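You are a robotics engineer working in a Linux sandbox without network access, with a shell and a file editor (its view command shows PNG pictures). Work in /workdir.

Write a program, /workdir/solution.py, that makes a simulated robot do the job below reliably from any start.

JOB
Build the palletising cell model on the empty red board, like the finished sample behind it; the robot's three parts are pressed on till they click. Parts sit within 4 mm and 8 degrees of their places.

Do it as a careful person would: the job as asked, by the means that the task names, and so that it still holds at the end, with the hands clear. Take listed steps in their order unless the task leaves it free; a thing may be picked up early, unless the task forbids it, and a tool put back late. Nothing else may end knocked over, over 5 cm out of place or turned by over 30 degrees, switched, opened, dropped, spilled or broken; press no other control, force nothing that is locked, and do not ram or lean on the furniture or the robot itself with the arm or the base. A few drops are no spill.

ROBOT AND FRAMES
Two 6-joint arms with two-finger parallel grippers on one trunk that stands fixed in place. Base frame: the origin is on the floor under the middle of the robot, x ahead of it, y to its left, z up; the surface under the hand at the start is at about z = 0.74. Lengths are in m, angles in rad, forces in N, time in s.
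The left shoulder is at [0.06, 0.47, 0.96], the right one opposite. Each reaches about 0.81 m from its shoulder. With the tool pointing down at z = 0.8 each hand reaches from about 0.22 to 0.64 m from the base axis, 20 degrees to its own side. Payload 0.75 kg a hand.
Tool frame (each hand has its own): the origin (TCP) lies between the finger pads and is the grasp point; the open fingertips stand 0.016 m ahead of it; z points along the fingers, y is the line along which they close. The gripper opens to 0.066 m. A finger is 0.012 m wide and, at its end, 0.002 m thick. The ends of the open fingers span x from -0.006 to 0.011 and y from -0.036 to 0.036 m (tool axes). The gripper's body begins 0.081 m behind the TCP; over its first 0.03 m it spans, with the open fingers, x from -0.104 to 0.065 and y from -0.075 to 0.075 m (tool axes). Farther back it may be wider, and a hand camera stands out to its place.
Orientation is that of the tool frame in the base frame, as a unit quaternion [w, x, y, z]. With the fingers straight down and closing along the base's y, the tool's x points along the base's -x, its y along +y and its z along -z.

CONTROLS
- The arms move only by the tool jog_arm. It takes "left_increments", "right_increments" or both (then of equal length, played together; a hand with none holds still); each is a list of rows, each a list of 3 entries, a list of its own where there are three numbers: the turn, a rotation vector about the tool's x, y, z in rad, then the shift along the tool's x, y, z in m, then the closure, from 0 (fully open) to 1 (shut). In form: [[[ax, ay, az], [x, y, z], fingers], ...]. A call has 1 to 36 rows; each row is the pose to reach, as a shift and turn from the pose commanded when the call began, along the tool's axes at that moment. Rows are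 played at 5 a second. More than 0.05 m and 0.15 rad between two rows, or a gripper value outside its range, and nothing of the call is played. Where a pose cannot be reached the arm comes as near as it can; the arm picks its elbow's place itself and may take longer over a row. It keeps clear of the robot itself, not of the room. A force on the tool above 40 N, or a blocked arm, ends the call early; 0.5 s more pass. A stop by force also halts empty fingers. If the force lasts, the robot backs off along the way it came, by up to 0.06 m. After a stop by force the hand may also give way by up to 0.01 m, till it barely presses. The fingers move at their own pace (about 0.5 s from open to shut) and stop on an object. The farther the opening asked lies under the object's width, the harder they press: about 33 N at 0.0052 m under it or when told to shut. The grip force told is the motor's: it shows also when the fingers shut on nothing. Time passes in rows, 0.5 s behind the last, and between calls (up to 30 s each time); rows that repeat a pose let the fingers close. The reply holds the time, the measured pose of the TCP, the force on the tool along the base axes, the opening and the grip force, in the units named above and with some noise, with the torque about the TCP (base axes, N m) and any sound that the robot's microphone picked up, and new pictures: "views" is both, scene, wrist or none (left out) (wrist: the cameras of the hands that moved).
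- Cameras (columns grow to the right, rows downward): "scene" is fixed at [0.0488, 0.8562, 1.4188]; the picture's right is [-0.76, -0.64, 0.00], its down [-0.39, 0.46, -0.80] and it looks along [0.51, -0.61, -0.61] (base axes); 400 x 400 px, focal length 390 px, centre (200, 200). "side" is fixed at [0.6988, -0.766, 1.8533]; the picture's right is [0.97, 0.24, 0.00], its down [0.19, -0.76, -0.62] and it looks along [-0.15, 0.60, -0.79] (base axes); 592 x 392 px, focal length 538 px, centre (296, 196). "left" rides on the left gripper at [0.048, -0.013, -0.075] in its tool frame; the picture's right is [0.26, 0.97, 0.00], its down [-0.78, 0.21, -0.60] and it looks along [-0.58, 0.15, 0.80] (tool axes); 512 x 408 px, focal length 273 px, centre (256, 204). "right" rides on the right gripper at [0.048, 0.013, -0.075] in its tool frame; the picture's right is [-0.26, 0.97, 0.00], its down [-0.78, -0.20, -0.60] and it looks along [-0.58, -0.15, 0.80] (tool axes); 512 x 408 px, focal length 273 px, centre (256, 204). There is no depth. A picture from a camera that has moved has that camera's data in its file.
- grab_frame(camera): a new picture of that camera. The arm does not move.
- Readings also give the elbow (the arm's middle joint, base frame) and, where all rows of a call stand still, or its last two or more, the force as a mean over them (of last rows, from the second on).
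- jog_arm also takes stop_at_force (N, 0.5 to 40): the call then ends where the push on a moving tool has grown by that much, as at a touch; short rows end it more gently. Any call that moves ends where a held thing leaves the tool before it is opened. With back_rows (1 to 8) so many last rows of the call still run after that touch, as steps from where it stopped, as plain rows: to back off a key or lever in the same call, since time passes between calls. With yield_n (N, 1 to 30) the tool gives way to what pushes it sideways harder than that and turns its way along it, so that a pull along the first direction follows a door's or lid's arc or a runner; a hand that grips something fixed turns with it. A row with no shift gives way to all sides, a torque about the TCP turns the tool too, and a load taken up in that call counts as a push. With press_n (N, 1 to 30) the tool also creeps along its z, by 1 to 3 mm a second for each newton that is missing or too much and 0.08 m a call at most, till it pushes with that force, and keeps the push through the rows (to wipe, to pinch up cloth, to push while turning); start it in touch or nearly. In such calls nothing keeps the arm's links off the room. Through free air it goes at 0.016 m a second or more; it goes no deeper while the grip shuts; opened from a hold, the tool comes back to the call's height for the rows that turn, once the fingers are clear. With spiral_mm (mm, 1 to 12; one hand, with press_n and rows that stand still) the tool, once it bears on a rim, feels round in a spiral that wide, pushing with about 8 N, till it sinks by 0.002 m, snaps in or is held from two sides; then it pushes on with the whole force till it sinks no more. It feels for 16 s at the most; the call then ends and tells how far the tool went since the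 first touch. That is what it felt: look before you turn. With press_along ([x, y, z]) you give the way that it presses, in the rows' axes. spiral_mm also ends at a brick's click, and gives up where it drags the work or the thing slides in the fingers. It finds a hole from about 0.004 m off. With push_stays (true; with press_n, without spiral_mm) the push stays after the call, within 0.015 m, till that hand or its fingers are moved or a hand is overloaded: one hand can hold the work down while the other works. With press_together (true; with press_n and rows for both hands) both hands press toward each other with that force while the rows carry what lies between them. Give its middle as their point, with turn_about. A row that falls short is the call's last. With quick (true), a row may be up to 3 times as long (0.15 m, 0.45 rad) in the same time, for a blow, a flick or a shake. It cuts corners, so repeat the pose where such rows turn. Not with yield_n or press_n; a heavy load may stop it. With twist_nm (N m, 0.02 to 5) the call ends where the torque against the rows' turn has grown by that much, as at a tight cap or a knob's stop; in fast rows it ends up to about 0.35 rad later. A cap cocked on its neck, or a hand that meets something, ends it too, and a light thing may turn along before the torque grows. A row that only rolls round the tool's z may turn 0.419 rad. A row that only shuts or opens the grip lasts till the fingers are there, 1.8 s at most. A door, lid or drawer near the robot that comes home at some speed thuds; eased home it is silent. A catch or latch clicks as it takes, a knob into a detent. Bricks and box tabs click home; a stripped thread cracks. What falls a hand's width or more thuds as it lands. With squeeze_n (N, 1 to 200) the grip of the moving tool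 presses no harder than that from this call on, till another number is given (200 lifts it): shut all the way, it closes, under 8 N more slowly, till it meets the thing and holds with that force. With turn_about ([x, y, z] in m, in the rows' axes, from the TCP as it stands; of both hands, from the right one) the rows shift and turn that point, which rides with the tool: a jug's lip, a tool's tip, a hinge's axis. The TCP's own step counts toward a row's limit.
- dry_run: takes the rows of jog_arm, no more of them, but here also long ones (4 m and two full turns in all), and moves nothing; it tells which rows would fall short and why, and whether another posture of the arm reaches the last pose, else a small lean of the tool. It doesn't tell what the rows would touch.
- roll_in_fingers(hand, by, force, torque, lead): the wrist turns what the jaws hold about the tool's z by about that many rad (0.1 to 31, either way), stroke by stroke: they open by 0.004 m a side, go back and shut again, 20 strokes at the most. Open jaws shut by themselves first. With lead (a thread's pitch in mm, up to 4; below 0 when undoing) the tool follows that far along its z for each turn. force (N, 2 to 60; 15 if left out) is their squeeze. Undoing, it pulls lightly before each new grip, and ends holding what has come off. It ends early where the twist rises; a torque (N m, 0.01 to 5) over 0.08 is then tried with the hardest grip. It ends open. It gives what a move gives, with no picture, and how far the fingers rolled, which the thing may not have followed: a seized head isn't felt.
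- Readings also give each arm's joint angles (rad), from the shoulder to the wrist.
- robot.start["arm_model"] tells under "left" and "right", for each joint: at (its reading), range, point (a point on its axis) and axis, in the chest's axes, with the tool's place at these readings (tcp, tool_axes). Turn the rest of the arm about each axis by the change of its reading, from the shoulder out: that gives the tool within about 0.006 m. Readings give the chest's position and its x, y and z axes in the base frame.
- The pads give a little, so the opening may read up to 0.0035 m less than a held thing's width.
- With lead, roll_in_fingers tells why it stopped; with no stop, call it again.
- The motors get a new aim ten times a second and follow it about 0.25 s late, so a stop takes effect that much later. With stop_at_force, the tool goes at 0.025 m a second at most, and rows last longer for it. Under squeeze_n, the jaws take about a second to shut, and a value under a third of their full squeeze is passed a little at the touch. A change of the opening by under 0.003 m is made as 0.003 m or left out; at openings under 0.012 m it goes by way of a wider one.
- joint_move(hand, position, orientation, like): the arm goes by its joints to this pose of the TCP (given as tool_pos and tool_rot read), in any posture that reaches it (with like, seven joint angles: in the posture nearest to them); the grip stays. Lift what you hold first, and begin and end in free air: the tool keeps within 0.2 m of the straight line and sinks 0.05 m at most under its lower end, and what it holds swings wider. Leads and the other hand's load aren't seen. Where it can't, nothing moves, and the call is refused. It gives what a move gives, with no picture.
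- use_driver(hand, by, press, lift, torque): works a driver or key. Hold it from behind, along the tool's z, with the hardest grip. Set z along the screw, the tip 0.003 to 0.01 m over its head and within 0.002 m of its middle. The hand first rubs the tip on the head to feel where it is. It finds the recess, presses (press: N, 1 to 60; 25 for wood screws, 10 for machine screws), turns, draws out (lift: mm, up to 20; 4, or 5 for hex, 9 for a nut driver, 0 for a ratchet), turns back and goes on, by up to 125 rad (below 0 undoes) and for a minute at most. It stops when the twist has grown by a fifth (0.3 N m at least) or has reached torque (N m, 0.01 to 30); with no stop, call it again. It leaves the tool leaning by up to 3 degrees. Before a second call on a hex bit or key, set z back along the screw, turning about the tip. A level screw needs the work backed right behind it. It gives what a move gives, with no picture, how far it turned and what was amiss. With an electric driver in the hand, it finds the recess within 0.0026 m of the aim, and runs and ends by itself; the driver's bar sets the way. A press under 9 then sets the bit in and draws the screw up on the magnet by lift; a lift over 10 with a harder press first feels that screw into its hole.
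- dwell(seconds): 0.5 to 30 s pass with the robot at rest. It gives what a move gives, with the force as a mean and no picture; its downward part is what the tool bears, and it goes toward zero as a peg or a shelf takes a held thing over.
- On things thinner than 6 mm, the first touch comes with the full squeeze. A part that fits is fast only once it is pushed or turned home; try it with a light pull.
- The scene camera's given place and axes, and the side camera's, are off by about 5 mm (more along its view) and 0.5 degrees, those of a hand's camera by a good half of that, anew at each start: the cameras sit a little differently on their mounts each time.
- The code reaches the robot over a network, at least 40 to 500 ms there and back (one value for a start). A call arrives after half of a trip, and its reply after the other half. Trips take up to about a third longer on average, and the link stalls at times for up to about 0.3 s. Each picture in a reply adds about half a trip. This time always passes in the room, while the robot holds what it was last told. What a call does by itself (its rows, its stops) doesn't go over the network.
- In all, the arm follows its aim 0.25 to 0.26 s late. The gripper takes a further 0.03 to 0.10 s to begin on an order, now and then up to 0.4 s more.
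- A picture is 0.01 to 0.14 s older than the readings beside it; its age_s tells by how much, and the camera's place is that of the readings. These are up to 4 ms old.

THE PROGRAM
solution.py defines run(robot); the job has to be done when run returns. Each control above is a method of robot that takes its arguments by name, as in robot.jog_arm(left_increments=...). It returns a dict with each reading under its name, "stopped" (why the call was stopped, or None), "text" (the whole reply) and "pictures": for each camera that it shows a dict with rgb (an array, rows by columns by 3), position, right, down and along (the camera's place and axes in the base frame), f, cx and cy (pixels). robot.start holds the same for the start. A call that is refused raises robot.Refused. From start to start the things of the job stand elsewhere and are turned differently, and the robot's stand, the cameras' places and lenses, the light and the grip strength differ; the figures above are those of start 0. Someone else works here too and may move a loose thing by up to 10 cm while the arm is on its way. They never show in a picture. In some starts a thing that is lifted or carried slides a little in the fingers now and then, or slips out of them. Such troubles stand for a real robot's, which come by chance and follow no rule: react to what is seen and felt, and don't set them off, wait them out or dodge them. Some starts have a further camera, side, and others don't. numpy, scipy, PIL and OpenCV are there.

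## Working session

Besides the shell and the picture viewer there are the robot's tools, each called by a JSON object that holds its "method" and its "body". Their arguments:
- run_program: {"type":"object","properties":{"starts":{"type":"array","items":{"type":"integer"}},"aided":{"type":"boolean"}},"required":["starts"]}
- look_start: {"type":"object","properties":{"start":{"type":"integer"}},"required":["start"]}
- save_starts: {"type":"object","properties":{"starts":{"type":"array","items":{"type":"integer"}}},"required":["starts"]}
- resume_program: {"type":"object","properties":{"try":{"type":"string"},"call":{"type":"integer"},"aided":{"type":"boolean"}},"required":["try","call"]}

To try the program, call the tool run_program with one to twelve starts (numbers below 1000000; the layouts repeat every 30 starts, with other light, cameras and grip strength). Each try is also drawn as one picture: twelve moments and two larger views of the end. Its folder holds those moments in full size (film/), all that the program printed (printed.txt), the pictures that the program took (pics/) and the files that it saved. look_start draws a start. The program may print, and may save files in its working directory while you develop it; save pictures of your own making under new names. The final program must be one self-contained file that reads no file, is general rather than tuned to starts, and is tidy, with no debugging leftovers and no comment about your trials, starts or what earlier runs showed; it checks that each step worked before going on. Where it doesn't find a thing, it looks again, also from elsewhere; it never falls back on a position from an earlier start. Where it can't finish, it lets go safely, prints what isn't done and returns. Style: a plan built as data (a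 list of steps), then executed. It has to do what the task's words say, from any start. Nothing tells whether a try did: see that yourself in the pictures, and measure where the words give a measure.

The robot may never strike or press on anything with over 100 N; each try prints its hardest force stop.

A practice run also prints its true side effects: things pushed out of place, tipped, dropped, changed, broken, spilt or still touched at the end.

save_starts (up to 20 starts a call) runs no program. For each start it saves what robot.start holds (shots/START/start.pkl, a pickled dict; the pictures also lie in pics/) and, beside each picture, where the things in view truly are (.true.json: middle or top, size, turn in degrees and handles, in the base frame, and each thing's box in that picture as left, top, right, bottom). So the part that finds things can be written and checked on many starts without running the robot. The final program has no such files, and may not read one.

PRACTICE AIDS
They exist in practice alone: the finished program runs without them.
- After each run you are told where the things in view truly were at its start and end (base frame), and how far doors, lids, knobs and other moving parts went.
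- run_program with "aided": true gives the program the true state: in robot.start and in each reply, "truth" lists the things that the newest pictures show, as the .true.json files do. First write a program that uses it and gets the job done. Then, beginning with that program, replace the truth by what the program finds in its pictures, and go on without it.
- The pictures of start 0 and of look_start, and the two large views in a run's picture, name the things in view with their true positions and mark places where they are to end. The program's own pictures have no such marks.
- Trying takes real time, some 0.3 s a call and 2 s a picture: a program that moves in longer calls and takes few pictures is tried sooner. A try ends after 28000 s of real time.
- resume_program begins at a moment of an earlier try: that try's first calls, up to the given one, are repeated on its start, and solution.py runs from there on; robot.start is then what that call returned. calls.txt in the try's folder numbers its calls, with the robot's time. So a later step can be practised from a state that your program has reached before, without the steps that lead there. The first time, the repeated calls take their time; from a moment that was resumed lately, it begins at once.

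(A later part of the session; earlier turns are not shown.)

```bash
cd /workdir; ls -la . dev src runs view | head -150
```

```text
.:
total 48
drwxr-xr-x  9 agent agent 4096 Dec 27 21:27 .
drwxr-xr-x 22 root  root  4096 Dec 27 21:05 ..
drwxr-xr-x  2 agent agent 4096 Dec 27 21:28 dev
drwxr-xr-x  2 agent agent 4096 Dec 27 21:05 pics
drwxr-xr-x  8 agent agent 4096 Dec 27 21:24 runs
drwxr-xr-x 32 agent agent 4096 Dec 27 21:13 shots
-rw-r--r--  1 agent agent 5583 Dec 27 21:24 solution.py
drwxr-xr-x  2 agent agent 4096 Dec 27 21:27 src
drwxr-xr-x  3 agent agent 4096 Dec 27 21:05 start0
drwxr-xr-x  2 agent agent 4096 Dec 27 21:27 view

dev:
total 80
drwxr-xr-x 2 agent agent 4096 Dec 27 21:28 .
drwxr-xr-x 9 agent agent 4096 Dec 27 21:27 ..
-rw-r--r-- 1 agent agent 2027 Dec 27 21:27 ba.py
-rw-r--r-- 1 agent agent 5537 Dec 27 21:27 board.pkl
-rw-r--r-- 1 agent agent 5537 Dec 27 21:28 board2.pkl
-rw-r--r-- 1 agent agent 1367 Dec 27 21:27 core.py
-rw-r--r-- 1 agent agent  848 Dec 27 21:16 exp1.py
-rw-r--r-- 1 agent agent 1134 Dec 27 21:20 exp2.py
-rw-r--r-- 1 agent agent 1332 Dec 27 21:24 exp3.py
-rw-r--r-- 1 agent agent 2327 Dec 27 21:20 explib.py
-rw-r--r-- 1 agent agent 2307 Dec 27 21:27 fit_board.py
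-rw-r--r-- 1 agent agent  875 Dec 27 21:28 fit_board2.py
-rw-r--r-- 1 agent agent 1924 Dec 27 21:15 kin.py
-rw-r--r-- 1 agent agent  436 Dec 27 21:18 logs.py
-rw-r--r-- 1 agent agent  419 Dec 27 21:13 ls_true.py
-rw-r--r-- 1 agent agent  789 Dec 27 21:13 mont.py
-rw-r--r-- 1 agent agent  954 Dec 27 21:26 ortho.py
-rw-r--r-- 1 agent agent  245 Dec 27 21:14 truth.py

runs:
total 32
drwxr-xr-x 8 agent agent 4096 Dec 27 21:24 .
drwxr-xr-x 9 agent agent 4096 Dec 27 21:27 ..
drwxr-xr-x 4 agent agent 4096 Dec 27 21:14 003_start0
drwxr-xr-x 3 agent agent 4096 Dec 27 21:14 004_start28
drwxr-xr-x 4 agent agent 4096 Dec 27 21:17 005_start0
drwxr-xr-x 4 agent agent 4096 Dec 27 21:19 006_start0
drwxr-xr-x 4 agent agent 4096 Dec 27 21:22 007_start0
drwxr-xr-x 4 agent agent 4096 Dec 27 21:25 008_start0

src:
total 28
drwxr-xr-x 2 agent agent 4096 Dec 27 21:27 .
drwxr-xr-x 9 agent agent 4096 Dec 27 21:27 ..
-rw-r--r-- 1 agent agent 7286 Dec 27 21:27 a_geom.py
-rw-r--r-- 1 agent agent 8342 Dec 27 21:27 b_vision.py

view:
total 24276
drwxr-xr-x 2 agent agent    4096 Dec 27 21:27 .
drwxr-xr-x 9 agent agent    4096 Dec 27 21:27 ..
-rw-r--r-- 1 agent agent 4352137 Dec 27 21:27 a.png
-rw-r--r-- 1 agent agent 4306938 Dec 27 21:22 b.png
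-rw-r--r-- 1 agent agent 3842921 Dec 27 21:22 base.png
-rw-r--r-- 1 agent agent 5171509 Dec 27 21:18 c.png
-rw-r--r-- 1 agent agent 2963902 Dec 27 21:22 fore.png
-rw-r--r-- 1 agent agent    2711 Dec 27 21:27 m.png
-rw-r--r-- 1 agent agent 4196118 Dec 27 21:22 upper.png
```

```bash
cd /workdir; cat src/a_geom.py src/b_vision.py
```

```text
import itertools
import math
from collections import namedtuple

import cv2
import numpy as np
from scipy.spatial import ConvexHull, cKDTree
from scipy.spatial.transform import Rotation

MM = 0.001
DEG = math.pi / 180
X, Y, Z = np.eye(3)


# ---------------------------------------------------------------- poses

def rot(vector):
    return cv2.Rodrigues(np.asarray(vector, float))[0]


def rot_y(a):
    c, s = math.cos(a), math.sin(a)
    return np.array([[c, 0, s], [0, 1, 0], [-s, 0, c]])


def rot_z(a):
    c, s = math.cos(a), math.sin(a)
    return np.array([[c, -s, 0], [s, c, 0], [0, 0, 1]])


def rotvec(R):
    return Rotation.from_matrix(R).as_rotvec()


def pose(R=np.eye(3), p=(0, 0, 0)):
    T = np.eye(4)
    T[:3, :3], T[:3, 3] = R, p
    return T


def inv(T):
    return pose(T[:3, :3].T, -T[:3, :3].T @ T[:3, 3])


def apply(T, points):
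    return points @ T[:3, :3].T + T[:3, 3]


def shifted(T, offset):
    return pose(T[:3, :3], T[:3, 3] + offset)


def nudged(T, twist):
    """T turned about its own origin by twist[:3] and shifted by twist[3:], in base axes."""
    return pose(rot(twist[:3]) @ T[:3, :3], T[:3, 3] + twist[3:])


def twist_between(A, B):
    return np.r_[rotvec(B[:3, :3] @ A[:3, :3].T), B[:3, 3] - A[:3, 3]]


def blend(A, B, t):
    return nudged(A, t * twist_between(A, B))


def unit(v):
    return v / (np.linalg.norm(v, axis=-1, keepdims=True) + 1e-12)


def norm(v):
    return float(np.linalg.norm(v))


def skew(v):
    return np.array([[0, -v[2], v[1]], [v[2], 0, -v[0]], [-v[1], v[0], 0]])


def turn_onto(a, b):
    """The smallest rotation that takes the direction a to b."""
    axis = np.cross(a, b)
    if norm(axis) < 1e-9:
        return np.eye(3) if a @ b > 0 else rot(math.pi * unit(np.cross(a, [0.6, 0.48, 0.64])))
    return rot(unit(axis) * math.atan2(norm(axis), a @ b))


def wrap(a):
    return (a + math.pi) % (2 * math.pi) - math.pi


# ---------------------------------------------------------------- shapes

PAINTS = {
    "unknown": (0, 0, 0), "table": (150, 122, 84), "red": (160, 60, 68), "slate": (72, 76, 86),
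    "black": (32, 32, 35), "cream": (180, 180, 158), "grey": (150, 150, 142),
    "cheese": (190, 145, 70), "yellow": (180, 145, 30), "white": (175, 175, 180),
    "green": (35, 125, 60), "amber": (190, 130, 25), "steel": (115, 118, 128), "finger": (0, 0, 0),
}
PAINT = {name: i for i, name in enumerate(PAINTS)}
PAINT_RGB = np.array(list(PAINTS.values()), float)


def ring(r, n=24):
    a = np.arange(n) * 2 * math.pi / n
    return r * np.c_[np.cos(a), np.sin(a)]


def oblong(x, y, key=0.0):
    """A rectangle's corners, anticlockwise; key cuts the corner at +x, -y."""
    x, y = x / 2, y / 2
    cut = [(x - key, -y), (x, key - y)] if key else [(x, -y)]
    return np.array([(x, y), (-x, y), (-x, -y)] + cut)


def grown(outline, by):
    along = unit(np.roll(outline, -1, 0) - outline)
    out = np.c_[along[:, 1], -along[:, 0]]
    before = np.roll(out, 1, 0)
    return outline + by * (out + before) / (1 + (out * before).sum(1, keepdims=True))


def loft(*levels):
    return np.vstack([np.c_[outline, np.full(len(outline), z)] for outline, z in levels])


def prism(outline, z0, z1):
    return loft((outline, z0), (outline, z1))


def across(outline, half):
    """A prism along y whose outline is given in x and z."""
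    return prism(np.asarray(outline, float), -half, half)[:, [0, 2, 1]]


def box(x0, x1, y0, y1, z0, z1):
    return np.array(list(itertools.product((x0, x1), (y0, y1), (z0, z1))), float)


def walls(inner, thick, z0, z1, lead, drop):
    """The wall round a hole, as convex pieces; its mouth at z1 has a lead-in."""
    outer = grown(inner, thick)
    levels = [(inner, z0), (outer, z0), (outer, z1), (grown(inner, lead), z1),
              (inner, z1 - math.copysign(drop, z1 - z0))]
    return [loft(*[(o[[i - 1, i]], z) for o, z in levels]) for i in range(len(inner))]


def painted(paint, pieces, at=(0, 0)):
    return [(paint, p + [at[0], at[1], 0]) for p in pieces]


class Shape:
    """A union of convex pieces, each given as a paint and corners in mm."""

    def __init__(self, pieces):
        self.paint = np.array([PAINT[paint] for paint, _ in pieces])
        self.pieces = [corners * MM for _, corners in pieces]
        self.corners = np.vstack(self.pieces)
        planes, edges, first = [], [], 0
        for k, corners in enumerate(self.pieces):
            hull = ConvexHull(corners)
            faces = hull.equations
            alike = np.abs(faces[:, None] - faces[None]).max(2) < 1e-6
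            planes.append(faces[np.unique(alike.argmax(1))])
            for f, others in enumerate(hull.neighbors):
                for corner, g in enumerate(others):
                    if g > f and not alike[f, g]:
                        ends = np.delete(hull.simplices[f], corner) + first
                        edges.append([*ends, k, *faces[f, :3], *faces[g, :3]])
            first += len(corners)
        self.planes = planes
        edges = np.array(edges)
        self.ends, self.edge_piece = edges[:, :2].astype(int), edges[:, 2].astype(int)
        self.sides = edges[:, 3:].reshape(-1, 2, 3)
        self.sharp = (self.sides[:, 0] * self.sides[:, 1]).sum(1) < math.cos(35 * DEG)
        self.low = np.array([c.min(0) for c in self.pieces])
        self.high = np.array([c.max(0) for c in self.pieces])
        self.middle = (self.corners.min(0) + self.corners.max(0)) / 2
        self.radius = np.linalg.norm(self.corners - self.middle, axis=1).max()
        self._skin = None

    def cast(self, origin, rays):
        """Where rays from origin first meet the shape: depth, paint and surface normal."""
        depth, paint, normal = np.full(len(rays), np.inf), np.zeros(len(rays), int), np.zeros_like(rays)
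        to = (self.low + self.high) / 2 - origin
        reach = (to ** 2).sum(1) - ((self.high - self.low) ** 2).sum(1) / 4
        towards = unit(rays) @ to.T
        near = (reach < 0) | (towards > np.sqrt(np.maximum(reach, 0)))
        for k in np.flatnonzero(near.any(0)):
            i, planes = np.flatnonzero(near[:, k]), self.planes[k]
            rate = rays[i] @ planes[:, :3].T + 1e-15
            t = -(planes[:, :3] @ origin + planes[:, 3]) / rate
            entering = np.where(rate < 0, t, -np.inf)
            enter = entering.max(1)
            hit = (enter > 0) & (enter < np.where(rate > 0, t, np.inf).min(1)) & (enter < depth[i])
            i = i[hit]
            depth[i], paint[i], normal[i] = enter[hit], self.paint[k], planes[entering[hit].argmax(1), :3]
        return depth, paint, normal

    def distance(self, points, limit):
        """A lower bound of each point's distance from the shape (negative inside), up to limit."""
        out = np.full(len(points), limit)
        close = np.flatnonzero(((points - self.middle) ** 2).sum(1) < (self.radius + limit) ** 2)
        points = points[close]
        for planes, low, high in zip(self.planes, self.low, self.high):
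            apart = np.maximum(low - points, points - high).max(1)
            near = apart < limit
            if near.any():
                i = close[near]
                d = (points[near] @ planes[:, :3].T + planes[:, 3]).max(1)
                out[i] = np.minimum(out[i], np.maximum(d, apart[near]))
        return out


# ---------------------------------------------------------------- seeing edges

TABLE_Z = 0.74
Outline = namedtuple("Outline", "points normals contrast weight where")
Match = namedtuple("Match", "pose share count info")


class Picture:
    """One picture, with the camera's pose as it is believed to be."""

    def __init__(self, data):
        self.rgb = np.asarray(data["rgb"], np.float32)
        axes = np.array([data["right"], data["down"], data["along"]], float).T
        self.camera = pose(Rotation.from_matrix(axes).as_matrix(), data["position"])
        self.f = data["f"]
        self.centre = np.array([data["cx"], data["cy"]]) - 0.5
        self.size = np.array(self.rgb.shape[1::-1])

    def project(self, points):
        p = apply(inv(self.camera), points)
        return p[..., :2] / np.maximum(p[..., 2:], 1e-3) * self.f + self.centre, p[..., 2]

    def rays(self, pixels):
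        return np.c_[(pixels - self.centre) / self.f, np.ones(len(pixels))] @ self.camera[:3, :3].T

    def on_level(self, pixels, z):
        rays = self.rays(pixels)
        return self.camera[:3, 3] + rays * ((z - self.camera[2, 3]) / np.minimum(rays[:, 2:], -1e-3))

    def inside(self, pixels, margin=3):
        return ((pixels >= margin) & (pixels <= self.size - 1 - margin)).all(-1)

    def sample(self, pixels, image=None):
        pixels = pixels.astype(np.float32)
        return cv2.remap(self.rgb if image is None else image, pixels[..., 0], pixels[..., 1],
                         cv2.INTER_LINEAR, borderMode=cv2.BORDER_REPLICATE)

    def cast(self, pixels, scene):
        """What a scene of (shape, pose) shows at these pixels: depth, paint, normal, index."""
        rays, eye = self.rays(pixels), self.camera[:3, 3]
        depth = (TABLE_Z - eye[2]) / np.minimum(rays[:, 2], -1e-3)
        paint = np.where(depth < 0.7, PAINT["table"], PAINT["unknown"])
        normal, index = np.tile(Z, (len(rays), 1)), np.full(len(rays), -1)
        for k, (shape, T) in enumerate(scene):
            d, p, n = shape.cast(apply(inv(T), eye), rays @ T[:3, :3])
            hit = (d < depth) | (np.isfinite(d) & (index < 0))
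            depth[hit], paint[hit], normal[hit], index[hit] = d[hit], p[hit], n[hit] @ T[:3, :3].T, k
        return depth, paint, normal, index


def outline(picture, shape, T, others, step=3.0):
    """Points on the shape's edges that show in the picture, and the change of colour due there."""
    eye = apply(inv(T), picture.camera[:3, 3])
    a, b = shape.corners[shape.ends[:, 0]], shape.corners[shape.ends[:, 1]]
    facing = (shape.sides * (eye - a)[:, None]).sum(2) > 0
    (pa, za), (pb, zb) = picture.project(apply(T, a)), picture.project(apply(T, b))
    length = np.minimum(np.linalg.norm(pb - pa, axis=1), 900)
    used = ((facing[:, 0] != facing[:, 1]) | (shape.sharp & facing[:, 0])) & (np.maximum(za, zb) > 0.02)
    counts = np.where(used & (length > 0.7), np.maximum(1, np.round(length / step)), 0).astype(int)
    edge = np.repeat(np.arange(len(a)), counts)
    t = (np.arange(len(edge)) - np.repeat(np.cumsum(counts) - counts, counts) + 0.5) / counts[edge]
    points = a[edge] + t[:, None] * (b - a)[edge]
    pixels, depth = picture.project(apply(T, points))
    along = unit(picture.project(apply(T, points + 1e-3 * (b - a)[edge]))[0] - pixels)
    keep = np.flatnonzero(picture.inside(pixels) & (depth > 0.02))
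    normals = np.c_[along[:, 1], -along[:, 0]]
    scene = [(shape, T)] + list(others)

    def both_sides(offset):
        sides = pixels[keep] + offset * np.array([-1, 1])[:, None, None] * normals[keep]
        return [v.reshape(2, len(keep), *v.shape[1:]) for v in picture.cast(sides.reshape(-1, 2), scene)]

    d, paint, n, index = both_sides(0.03)
    gap = np.abs(d - depth[keep])
    apart = (paint[0] != paint[1]) | ((n[0] * n[1]).sum(1) < math.cos(35 * DEG)) | (gap.max(0) > 6 * MM)
    real = apart & (gap.min(0) < 1.5 * MM) & (d.min(0) > depth[keep] - 1.5 * MM) & (index == 0).any(0)
    keep, paint = keep[real], paint[:, real]
    _, wide, _, index = both_sides(1.5)
    known = (wide != PAINT["unknown"]).all(0) & (wide != PAINT["finger"]).all(0)
    contrast = (PAINT_RGB[wide[1]] - PAINT_RGB[wide[0]]) * known[:, None]
    weight = np.where(paint[0] == paint[1], 0.35, 1.0) * np.where((wide == paint).all(0), 1.0, 0.3)
    weight *= np.minimum(1, length[edge[keep]] / counts[edge[keep]] / step)
    if PAINT["finger"] not in shape.paint:
        weight[(wide == PAINT["finger"]).any(0)] = 0
    ok = weight > 0
    keep = keep[ok]
    return Outline(points[keep], normals[keep], contrast[ok], weight[ok], (edge[keep], t[keep]))


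HUE_FIRST = np.eye(3) - 0.55 / 3


def edge_peaks(picture, pixels, normals, contrast, reach, most=4):
    """The best steps of colour across each outline point: their offsets and merits (0 to 1)."""
    t = np.arange(-reach - 1.5, reach + 1.51, 0.5)
    line = pixels[:, None] + t[None, :, None] * normals[:, None]
    side = np.c_[-normals[:, 1], normals[:, 0]][:, None]
    profile = sum(picture.sample(line + s * side) for s in (-1, 0, 1)) / 3
    step = (profile[:, 4:] + profile[:, 3:-1] - profile[:, 1:-3] - profile[:, :-4]) / 2 @ HUE_FIRST
    level = profile[:, 2:-2].mean(2)
    size = np.linalg.norm(step, axis=2)
    due = unit(contrast @ HUE_FIRST)
    agree = (step * due[:, None]).sum(2) / (size + 1e-6)
    gate = np.where(np.abs(contrast).sum(1, keepdims=True) > 60, np.clip(1.6 * agree, 0.03, 1), 0.7)
    merit = gate * size ** 2 / (size ** 2 + (3 + 0.06 * level) ** 2) * np.sqrt(size / (size.max(1, keepdims=True) + 1e-6))
    left, mid, right = size[:, :-2], size[:, 1:-1], size[:, 2:]
    merit = np.where((mid > left) & (mid >= right) & (mid > 2.5), merit[:, 1:-1], 0)
    offset = t[3:-3] + 0.25 * np.clip((right - left) / np.maximum(2 * mid - left - right, 1e-6), -1, 1)
    best = np.argsort(-merit, axis=1)[:, :most]
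    return np.take_along_axis(offset, best, 1), np.take_along_axis(merit, best, 1)


def edge_slopes(picture, T, points, normals):
    """How far each point moves along its normal (pixels) for a twist of T."""
    world = apply(T, points)
    p = apply(inv(picture.camera), world)
    pull = np.c_[normals, -(normals * p[:, :2]).sum(1) / p[:, 2]] * (picture.f / p[:, 2:]) @ picture.camera[:3, :3].T
    return np.c_[np.cross(world - T[:3, 3], pull), pull]


def soft_choice(offsets, merits, at, sigma):
    """The offset each point is drawn to and how surely, with steps farther than sigma fading."""
    miss = offsets - at[:, None]
    w = merits * np.exp(-0.5 * (miss / sigma) ** 2)
    total = w.sum(1)
    return (w * miss).sum(1) / (total + 1e-9), total / (total + 0.15)


def fit(picture, shape, T, cov, others, reach=12, start=None):
    """The pose at which the shape's edges lie on the picture's, given a prior pose and covariance."""
    prior, stiffness = T, np.linalg.inv(cov)
    T = T if start is None else start
    stages = [r for r in (24, 12, 6) if r <= reach] + [3, 2]
    for r in stages:
        line = outline(picture, shape, T, others, 3.0 if r <= 3 else 5.0)
        if len(line.points) < 8:
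            return Match(T, 0.0, 0, np.zeros((6, 6)))
        origin = picture.project(apply(T, line.points))[0]
        offsets, merits = edge_peaks(picture, origin, line.normals, line.contrast, r + 1)
        trust = line.weight / max(1.0, math.sqrt(line.weight.sum() / 12))
        for sigma in np.geomspace(r / 2, r / 4, 6):
            at = ((picture.project(apply(T, line.points))[0] - origin) * line.normals).sum(1)
            miss, sure = soft_choice(offsets, merits, at, sigma)
            J = edge_slopes(picture, T, line.points, line.normals)
            w = trust * sure / (0.6 * sigma) ** 2
            info = J.T @ (w[:, None] * J)
            T = nudged(T, np.linalg.solve(info + stiffness, J.T @ (w * miss) - stiffness @ twist_between(prior, T)))
    found = (merits * np.exp(-0.5 * ((offsets - at[:, None]) / 0.8) ** 2)).max(1)
    return Match(T, float(found @ line.weight / line.weight.sum()), float(line.weight.sum()), info)


def spread(turn, shift, axes=np.eye(3), pivot=(0, 0, 0)):
    """The covariance of a twist, from spreads about and along axes at a pivot (seen from the origin)."""
    A = np.block([[axes, np.zeros((3, 3))], [skew(pivot) @ axes, axes]])
    return A @ np.diag(np.r_[np.ones(3) * turn, np.ones(3) * shift] ** 2) @ A.T
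```

```bash
cd /workdir; cat dev/kin.py dev/explib.py dev/core.py dev/ba.py dev/fit_board.py dev/ortho.py dev/mont.py dev/truth.py dev/logs.py
```

```text
import numpy as np, pickle, math
from scipy.spatial.transform import Rotation as Rot
SIGN={'left':-1.0,'right':1.0}
SH={'left':np.array([0.06,0.47,0.96]),'right':np.array([0.06,-0.47,0.96])}
L1,L2,L3,A1=0.3059,0.300,0.200,0.1965
LO=np.array([-3.054,-1.815,0.035,-3.054,-1.832,-3.054]);HI=np.array([3.054,1.221,3.106,3.054,2.199,3.054])
def Rz(a):c,s=math.cos(a),math.sin(a);return np.array([[c,-s,0],[s,c,0],[0,0,1.]])
def Ry(a):c,s=math.cos(a),math.sin(a);return np.array([[c,0,s],[0,1,0],[-s,0,c]])
def Rx(a):c,s=math.cos(a),math.sin(a);return np.array([[1,0,0],[0,c,-s],[0,s,c]])
def T_(R=np.eye(3),p=(0,0,0)):
    T=np.eye(4);T[:3,:3]=R;T[:3,3]=p;return T
def inv(T):return T_(T[:3,:3].T,-T[:3,:3].T@T[:3,3])
def fk(h,q):
    s=SIGN[h];W=Rz(s*q[0])
    w=SH[h]+W@(L1*Ry(q[1]+A1)[:,2]+L2*Ry(q[1]+q[2])[:,2])
    R=W@Ry(q[1]+q[2])@Rz(s*q[3])@Ry(q[4])@Rz(s*q[5])
    return T_(R,w+L3*R[:,2])
def wrap(a):return (a+np.pi)%(2*np.pi)-np.pi
def ik(h,T,m=0.03):
    s=SIGN[h];w=T[:3,3]-L3*T[:3,2]-SH[h];r=math.hypot(w[0],w[1]);d=np.linalg.norm(w)
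    c=(d*d-L1*L1-L2*L2)/(2*L1*L2)
    if abs(c)>0.995:return []
    b=math.acos(c);az=math.atan2(w[1],w[0]);a1=math.atan2(r,w[2])-math.atan2(L2*math.sin(b),L1+L2*c)
    M=(Rz(az)@Ry(a1+b)).T@T[:3,:3];out=[]
    for g in(1,-1):
        q5=g*math.acos(np.clip(M[2,2],-1,1));q4=math.atan2(g*M[1,2],g*M[0,2]);q6=math.atan2(g*M[2,1],-g*M[2,0])
        q=np.array([s*az,a1-A1,b+A1,s*q4,q5,s*q6])
        if (q>LO+m).all() and (q<HI-m).all():out.append(q)
    return out
def q6(r,h):q=r[h+'_joint angles'];return np.array(q[:2]+q[3:])
def q7(q):return [float(x) for x in (q[0],q[1],0,*q[2:])]
def tool(r,h):
    w,x,y,z=r[h+'_tool_rot'];return T_(Rot.from_quat([x,y,z,w]).as_matrix(),r[h+'_tool_pos'])
def quat(R):x,y,z,w=Rot.from_matrix(R).as_quat();return [w,x,y,z]
def campose(p):
    R=np.array([p['right'],p['down'],p['along']]).T;U,_,V=np.linalg.svd(R);return T_(U@V,p['position'])
def cam_in_tool(h):
    s=SIGN[h];a=np.radians(14.75);b=np.radians(36.62)
    right=np.array([-s*math.sin(a),math.cos(a),0]);along=np.array([-math.sin(b)*math.cos(a),-s*math.sin(b)*math.sin(a),math.cos(b)])
    return T_(np.array([right,np.cross(along,right),along]).T,[0.0482,s*0.0128,-0.0744])
def view_pose(h,target,az,el,dist,qnow,zmin,aim=0.25):
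    """camera at azimuth/elevation from target; picks a roll that is reachable and keeps the hand high"""
    d=np.array([math.cos(el)*math.cos(az),math.cos(el)*math.sin(az),math.sin(el)]);best=None
    for roll in np.radians(np.arange(0,360,15)):
        z=-d;x=np.cross(z,[0.01,0.02,1]);x/=np.linalg.norm(x)
        R=np.array([x,np.cross(z,x),z]).T@Rz(roll)@Rx(-aim)
        T=T_(R,np.array(target)+d*dist)@inv(cam_in_tool(h))
        pts=np.array([[0,.036,.016,1],[0,-.036,.016,1],[-.104,.05,-.081,1],[-.104,-.05,-.081,1],[.065,.075,-.081,1],[.065,-.075,-.081,1],[0,0,-.2,1]])@T.T
        if pts[:,2].min()<zmin:continue
        for q in ik(h,T,0.1):
            c=T[2,2]*2+0.15*np.abs(q-qnow).sum()
            if best is None or c<best[0]:best=(c,T,q)
    return best
class X:
    def __init__(s,robot):s.robot=robot;s.r=robot.start;s.log=[];s.n=0
    def call(s,name,**k):
        r=getattr(s.robot,name)(**k);s.r={**s.r,**r};s.last=r
        s.log.append((name,k,{a:b for a,b in r.items()}));return r
    def go(s,h,T,q):
        try:s.call('joint_move',hand=h,position=[float(x) for x in T[:3,3]],orientation=quat(T[:3,:3]),like=q7(q))
        except s.robot.Refused as e:print('refused',e);return False
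        if s.r['stopped']:print('stopped',s.r['stopped'])
        return True
    def view(s,h,target,az,el,dist,zmin,tag,aim=0.25):
        for dist in dist+np.arange(0,0.1,0.01):
            b=view_pose(h,target,np.radians(az),np.radians(el),dist,q6(s.r,h),zmin,aim)
            if b is not None:break
        if b is None:print('no view',tag,az,el,dist);return
        if s.go(h,b[1],b[2]):
            s.call('dwell',seconds=0.5)
            s.call('grab_frame',camera=h);s.log[-1][2]['tag']=tag;s.log[-1][2]['cmd']=b[1];s.log[-1][2]['state']={k:v for k,v in s.r.items() if k not in('pictures','text','truth')}
            s.n+=1;print(s.n,tag,az,el,dist)
    def goq(s,h,q):s.go(h,fk(h,q),np.array(q))
    def save(s):pickle.dump(s.log,open('log.pkl','wb'))
import glob,pickle,sys,time
for f in sorted(glob.glob('/workdir/src/[a-y]_*.py')):
    exec(compile(open(f).read(),f,'exec'),globals())
np.set_printoptions(precision=2,suppress=True,linewidth=220)
def pics(run):
    L=pickle.load(open(f'/workdir/runs/{run}/log.pkl','rb'));out=[]
    for n,k,r in L:
        if n=='grab_frame':
            h=k['camera'];p=Picture(r['pictures'][h]);p.h=h;p.tag=r.get('tag');p.state=r.get('state');p.read=p.camera.copy();p.truth=r.get('truth');p.cmd=r.get('cmd');out.append(p)
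    return out
def draw(p,items,others=(),scale=2,crop=None,gamma=0.7,step=2.0):
    im=(255*(p.rgb[...,::-1]/255.)**gamma).astype(np.uint8)
    im=cv2.resize(im,None,fx=scale,fy=scale,interpolation=cv2.INTER_CUBIC);allpx=[]
    for k,(sh,T) in enumerate(items):
        L=outline(p,sh,T,[x for j,x in enumerate(items) if j!=k]+list(others),step)
        if not len(L.points):continue
        px=(p.project(apply(T,L.points))[0]+.5)*scale-.5;allpx.append(px)
        for q,w in zip(px,L.weight):cv2.circle(im,(int(round(q[0]*8)),int(round(q[1]*8))),7,(0,255,0) if w>.5 else (255,255,0),-1,cv2.LINE_AA,3)
    if crop and allpx:
        a=np.vstack(allpx);c=((a.min(0)+a.max(0))/2).astype(int);r=crop*scale//2
        im=cv2.copyMakeBorder(im,r,r,r,r,0)[c[1]:c[1]+2*r,c[0]:c[0]+2*r].copy()
    return im
sys.path.insert(0,'/workdir/dev')
from mont import mont
from core import *
def bundle(build,par,fixed,views,rounds=(3,3,2,2),prior=2.0,cov=None,verbose=True,fitf=False):
    """views: list of dict(p,T,others). build(par)->pieces. Per-view pose free (weak prior)."""
    names=[k for k in par if k not in fixed];p0=dict(par)
    for r in rounds:
        sh=Shape(build(par));n=len(names)+3*fitf
        D=[(np.vstack([c for _,c in build({**par,k:par[k]+.01})])*MM-sh.corners)/.01 for k in names]
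        H=np.eye(n)/prior**2;g=np.zeros(n);g[:len(names)]=[(p0[k]-par[k])/prior**2 for k in names];tot=0;cnt=0;ss=0
        for v in views:
            p=v['p'];C=v.get('cov',spread(2*DEG,5*MM))
            m=fit(p,sh,v.get('prior',v['T']),C,v['others'],reach=6 if r>=3 else 3,start=v['T']);v['T']=T=m.pose;v['share']=m.share
            L=outline(p,sh,T,v['others'],2.0)
            if len(L.points)<10:continue
            px=p.project(apply(T,L.points))[0]
            o,me=edge_peaks(p,px,L.normals,L.contrast,r+2);miss,sure=soft_choice(o,me,np.zeros(len(o)),r/2.5)
            J=edge_slopes(p,T,L.points,L.normals);e,t=L.where
            A=[((d[sh.ends[e,0]]*(1-t[:,None])+d[sh.ends[e,1]]*t[:,None])@T[:3,:3].T*J[:,3:]).sum(1) for d in D]
            if fitf:A+=[((px-p.centre)*L.normals).sum(1)/p.f,L.normals[:,0],L.normals[:,1]]
            A=np.array(A).T;w=L.weight*sure
            Hp=J.T@(w[:,None]*J)+np.linalg.inv(C);B=A.T@(w[:,None]*J)
            H+=A.T@(w[:,None]*A)-B@np.linalg.solve(Hp,B.T);g+=A.T@(w*miss)-B@np.linalg.solve(Hp,J.T@(w*miss))
            ss+=w@miss**2;cnt+=w.sum()
        d=np.linalg.solve(H,g);sd=np.sqrt(np.diag(np.linalg.inv(H)))
        for k,x in zip(names,d):par[k]+=x
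        if fitf:
            for v in views:v['p'].f+=d[-3];v['p'].centre=v['p'].centre+d[-2:]
        if verbose:print('rms',round((ss/cnt)**.5,3),'share',np.round(np.mean([v['share'] for v in views]),3),(views[0]['p'].f,views[0]['p'].centre) if fitf else '')
    print(', '.join(f'{k}={par[k]:.2f}'+(f'(±{s:.1f})' if s>.15 else '') for k,s in zip(names,sd)))
    return par
from ba import *
def board(P):
    g=type('g',(),P);z=g.z
    out=painted('black',[box(-g.L/2,g.L/2,-g.W/2,g.W/2,0,z-.2)])+painted('red',[box(-g.L/2,g.L/2,-g.W/2,g.W/2,z-.2,z)])
    out+=painted('slate',[prism(ring(g.dr,32),z,z+g.dh)],(g.mx,g.my))
    for a in(90,210,330):out+=painted('slate',walls(ring(g.si,16),g.so-g.si,z,z+g.sh,g.sl,g.sd),(g.mx+g.mr*math.cos(a*DEG),g.my+g.mr*math.sin(a*DEG)))
    out+=painted('slate',walls(ring(g.ki,16),g.ko-g.ki,z,z+g.kh,g.sl,g.sd),(g.kx,g.ky))
    out+=painted('slate',walls(oblong(g.bi,g.bi,g.bk),g.bt,z,z+g.bh,g.bl,g.bd),(g.bx,g.by))
    out+=painted('slate',walls(oblong(g.pa,g.pb),g.pt,z,z+g.ph,g.pl,g.pd),(g.px,g.py))
    out+=painted('slate',walls(oblong(g.ca,g.cb),g.ct,z,z+g.ch,g.cl,g.cd),(g.cx,g.cy))
    for at,o in(((g.f1,g.fy),(g.fa,g.fb)),((g.f2,g.fy),(g.fa,g.fb)),((g.f3x,g.f3y),(g.fb,g.fa))):out+=painted('slate',walls(oblong(*o),g.ft,z,z+g.fh,g.fl,g.fd),at)
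    return out
if __name__=='__main__':
    P=dict(L=340,W=220,z=12,dr=19,dh=16,mx=-120,my=-45,mr=28.5,si=5.7,so=9,sh=16,sl=1,sd=2,ki=6,ko=9.5,kh=14,kx=148,ky=90,bi=48,bk=9,bt=3.5,bh=8,bl=1.3,bd=2,bx=-10,by=-35,pa=58,pb=98,pt=3,ph=5,pl=1,pd=2,px=100,py=-35,ca=52,cb=34,ct=3.5,ch=8,cl=1.3,cd=2,cx=-128,cy=75,f1=-38,f2=62,fy=94,f3x=156,f3y=18,fa=80,fb=10,ft=3.5,fh=10,fl=1,fd=2)
    S=pics('005_start0');B=pose(rot_z(-92*DEG),[0.518,0.193,0.74]);sh=Shape(board(P))
    # finger mask from the per-pixel maximum over all pictures
    mx=np.percentile([p.rgb.max(2) for p in S],90,axis=0);mask=cv2.dilate((mx<75).astype(np.uint8),np.ones((7,7)));cv2.imwrite('/workdir/view/m.png',mask*255)
    ins=Picture.inside
    def inside(s,px,margin=3):
        ok=ins(s,px,margin);q=np.clip(px,0,s.size-1).astype(int);return ok&(mask[q[:,1],q[:,0]]==0)
    Picture.inside=inside
    V=[]
    for p in S[:26]:
        t=time.time();m=fit(p,sh,B,spread(2*DEG,5*MM,pivot=p.camera[:3,3]-B[:3,3]),[],24);print(round(m.share,2),int(m.count),round(time.time()-t,2),end='; ')
        V.append(dict(p=p,T=m.pose,others=[]))
    P=bundle(board,P,['L','W'],V,(8,8,6,4,3,3,2,2),prior=3)
    pickle.dump((P,[v['T'] for v in V]),open('/workdir/dev/board.pkl','wb'))
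    sh=Shape(board(P));print([round(v['share'],2) for v in V])
    mont([draw(V[i]['p'],[(sh,V[i]['T'])]) for i in(1,6,13,24)],'/workdir/view/a.png',2)
from logs import *
def ortho(s,C,Tobj,z,xr,yr,res=0.00025,grid=0.01):
    xs=np.arange(xr[0],xr[1],res);ys=np.arange(yr[1],yr[0],-res)
    X,Y=np.meshgrid(xs,ys);P=np.stack([X,Y,np.full_like(X,z),np.ones_like(X)],-1)@(inv(C)@Tobj).T
    h,w=s['rgb'].shape[:2]
    u=(P[...,0]/P[...,2]*s['f']+w/2-.5).astype(np.float32);v=(P[...,1]/P[...,2]*s['f']+h/2-.5).astype(np.float32)
    im=cv2.remap(s['rgb'][...,::-1].copy(),u,v,cv2.INTER_CUBIC);im=(255*(im/255.)**.7).astype(np.uint8)
    o=im.copy()
    for x in np.arange(np.ceil(xr[0]/grid),xr[1]/grid):
        c=int(round((x*grid-xr[0])/res));cv2.line(o,(c,0),(c,len(ys)),(255,255,0),1);cv2.putText(im,f'{x*grid*1000:.0f}',(c+1,10),0,.35,(255,255,255),1)
    for y in np.arange(np.ceil(yr[0]/grid),yr[1]/grid):
        c=int(round((yr[1]-y*grid)/res));cv2.line(o,(0,c),(len(xs),c),(255,255,0),1);cv2.putText(im,f'{y*grid*1000:.0f}',(0,c-1),0,.35,(255,255,255),1)
    return cv2.addWeighted(im,.75,o,.25,0)
import sys,cv2,numpy as np
def mont(files,out,cols,scale=1.0,labels=None):
    ims=[cv2.imread(f) if isinstance(f,str) else f for f in files]
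    ims=[cv2.resize(i,None,fx=scale,fy=scale,interpolation=cv2.INTER_CUBIC) if scale!=1 else i for i in ims]
    h=max(i.shape[0] for i in ims);w=max(i.shape[1] for i in ims)
    rows=(len(ims)+cols-1)//cols
    M=np.zeros((rows*h,cols*w,3),np.uint8)
    for k,i in enumerate(ims):
        r,c=divmod(k,cols);M[r*h:r*h+i.shape[0],c*w:c*w+i.shape[1]]=i
        if labels: cv2.putText(M,str(labels[k]),(c*w+3,r*h+14),0,0.5,(0,255,255),1)
    cv2.imwrite(out,M)
if __name__=='__main__':
    mont(sys.argv[4:],sys.argv[1],int(sys.argv[2]),float(sys.argv[3]),[f.split('/')[-3]+'/'+f.split('/')[-1][:-4] if f.count('/')>1 else f for f in sys.argv[4:]])
import json,glob
def things(s):
    seen={}
    for f in sorted(glob.glob(f'/workdir/shots/{s}/pics/*.true.json')):
        for t in json.load(open(f))['things']:
            seen[(t['name'],tuple(t['centre']))]=t
    return list(seen.values())
import pickle,numpy as np,cv2,sys
sys.path.insert(0,'/workdir/dev')
from kin import *
def shots(run):
    L=pickle.load(open(f'/workdir/runs/{run}/log.pkl','rb'));out=[]
    for n,k,r in L:
        if n=='grab_frame':
            h=k['camera'];p=r['pictures'][h]
            out.append(dict(h=h,rgb=p['rgb'],C=campose(p),f=p['f'],tag=r.get('tag'),state=r.get('state'),cmd=r.get('cmd'),truth=r.get('truth'),keys=list(r)))
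    return out
```

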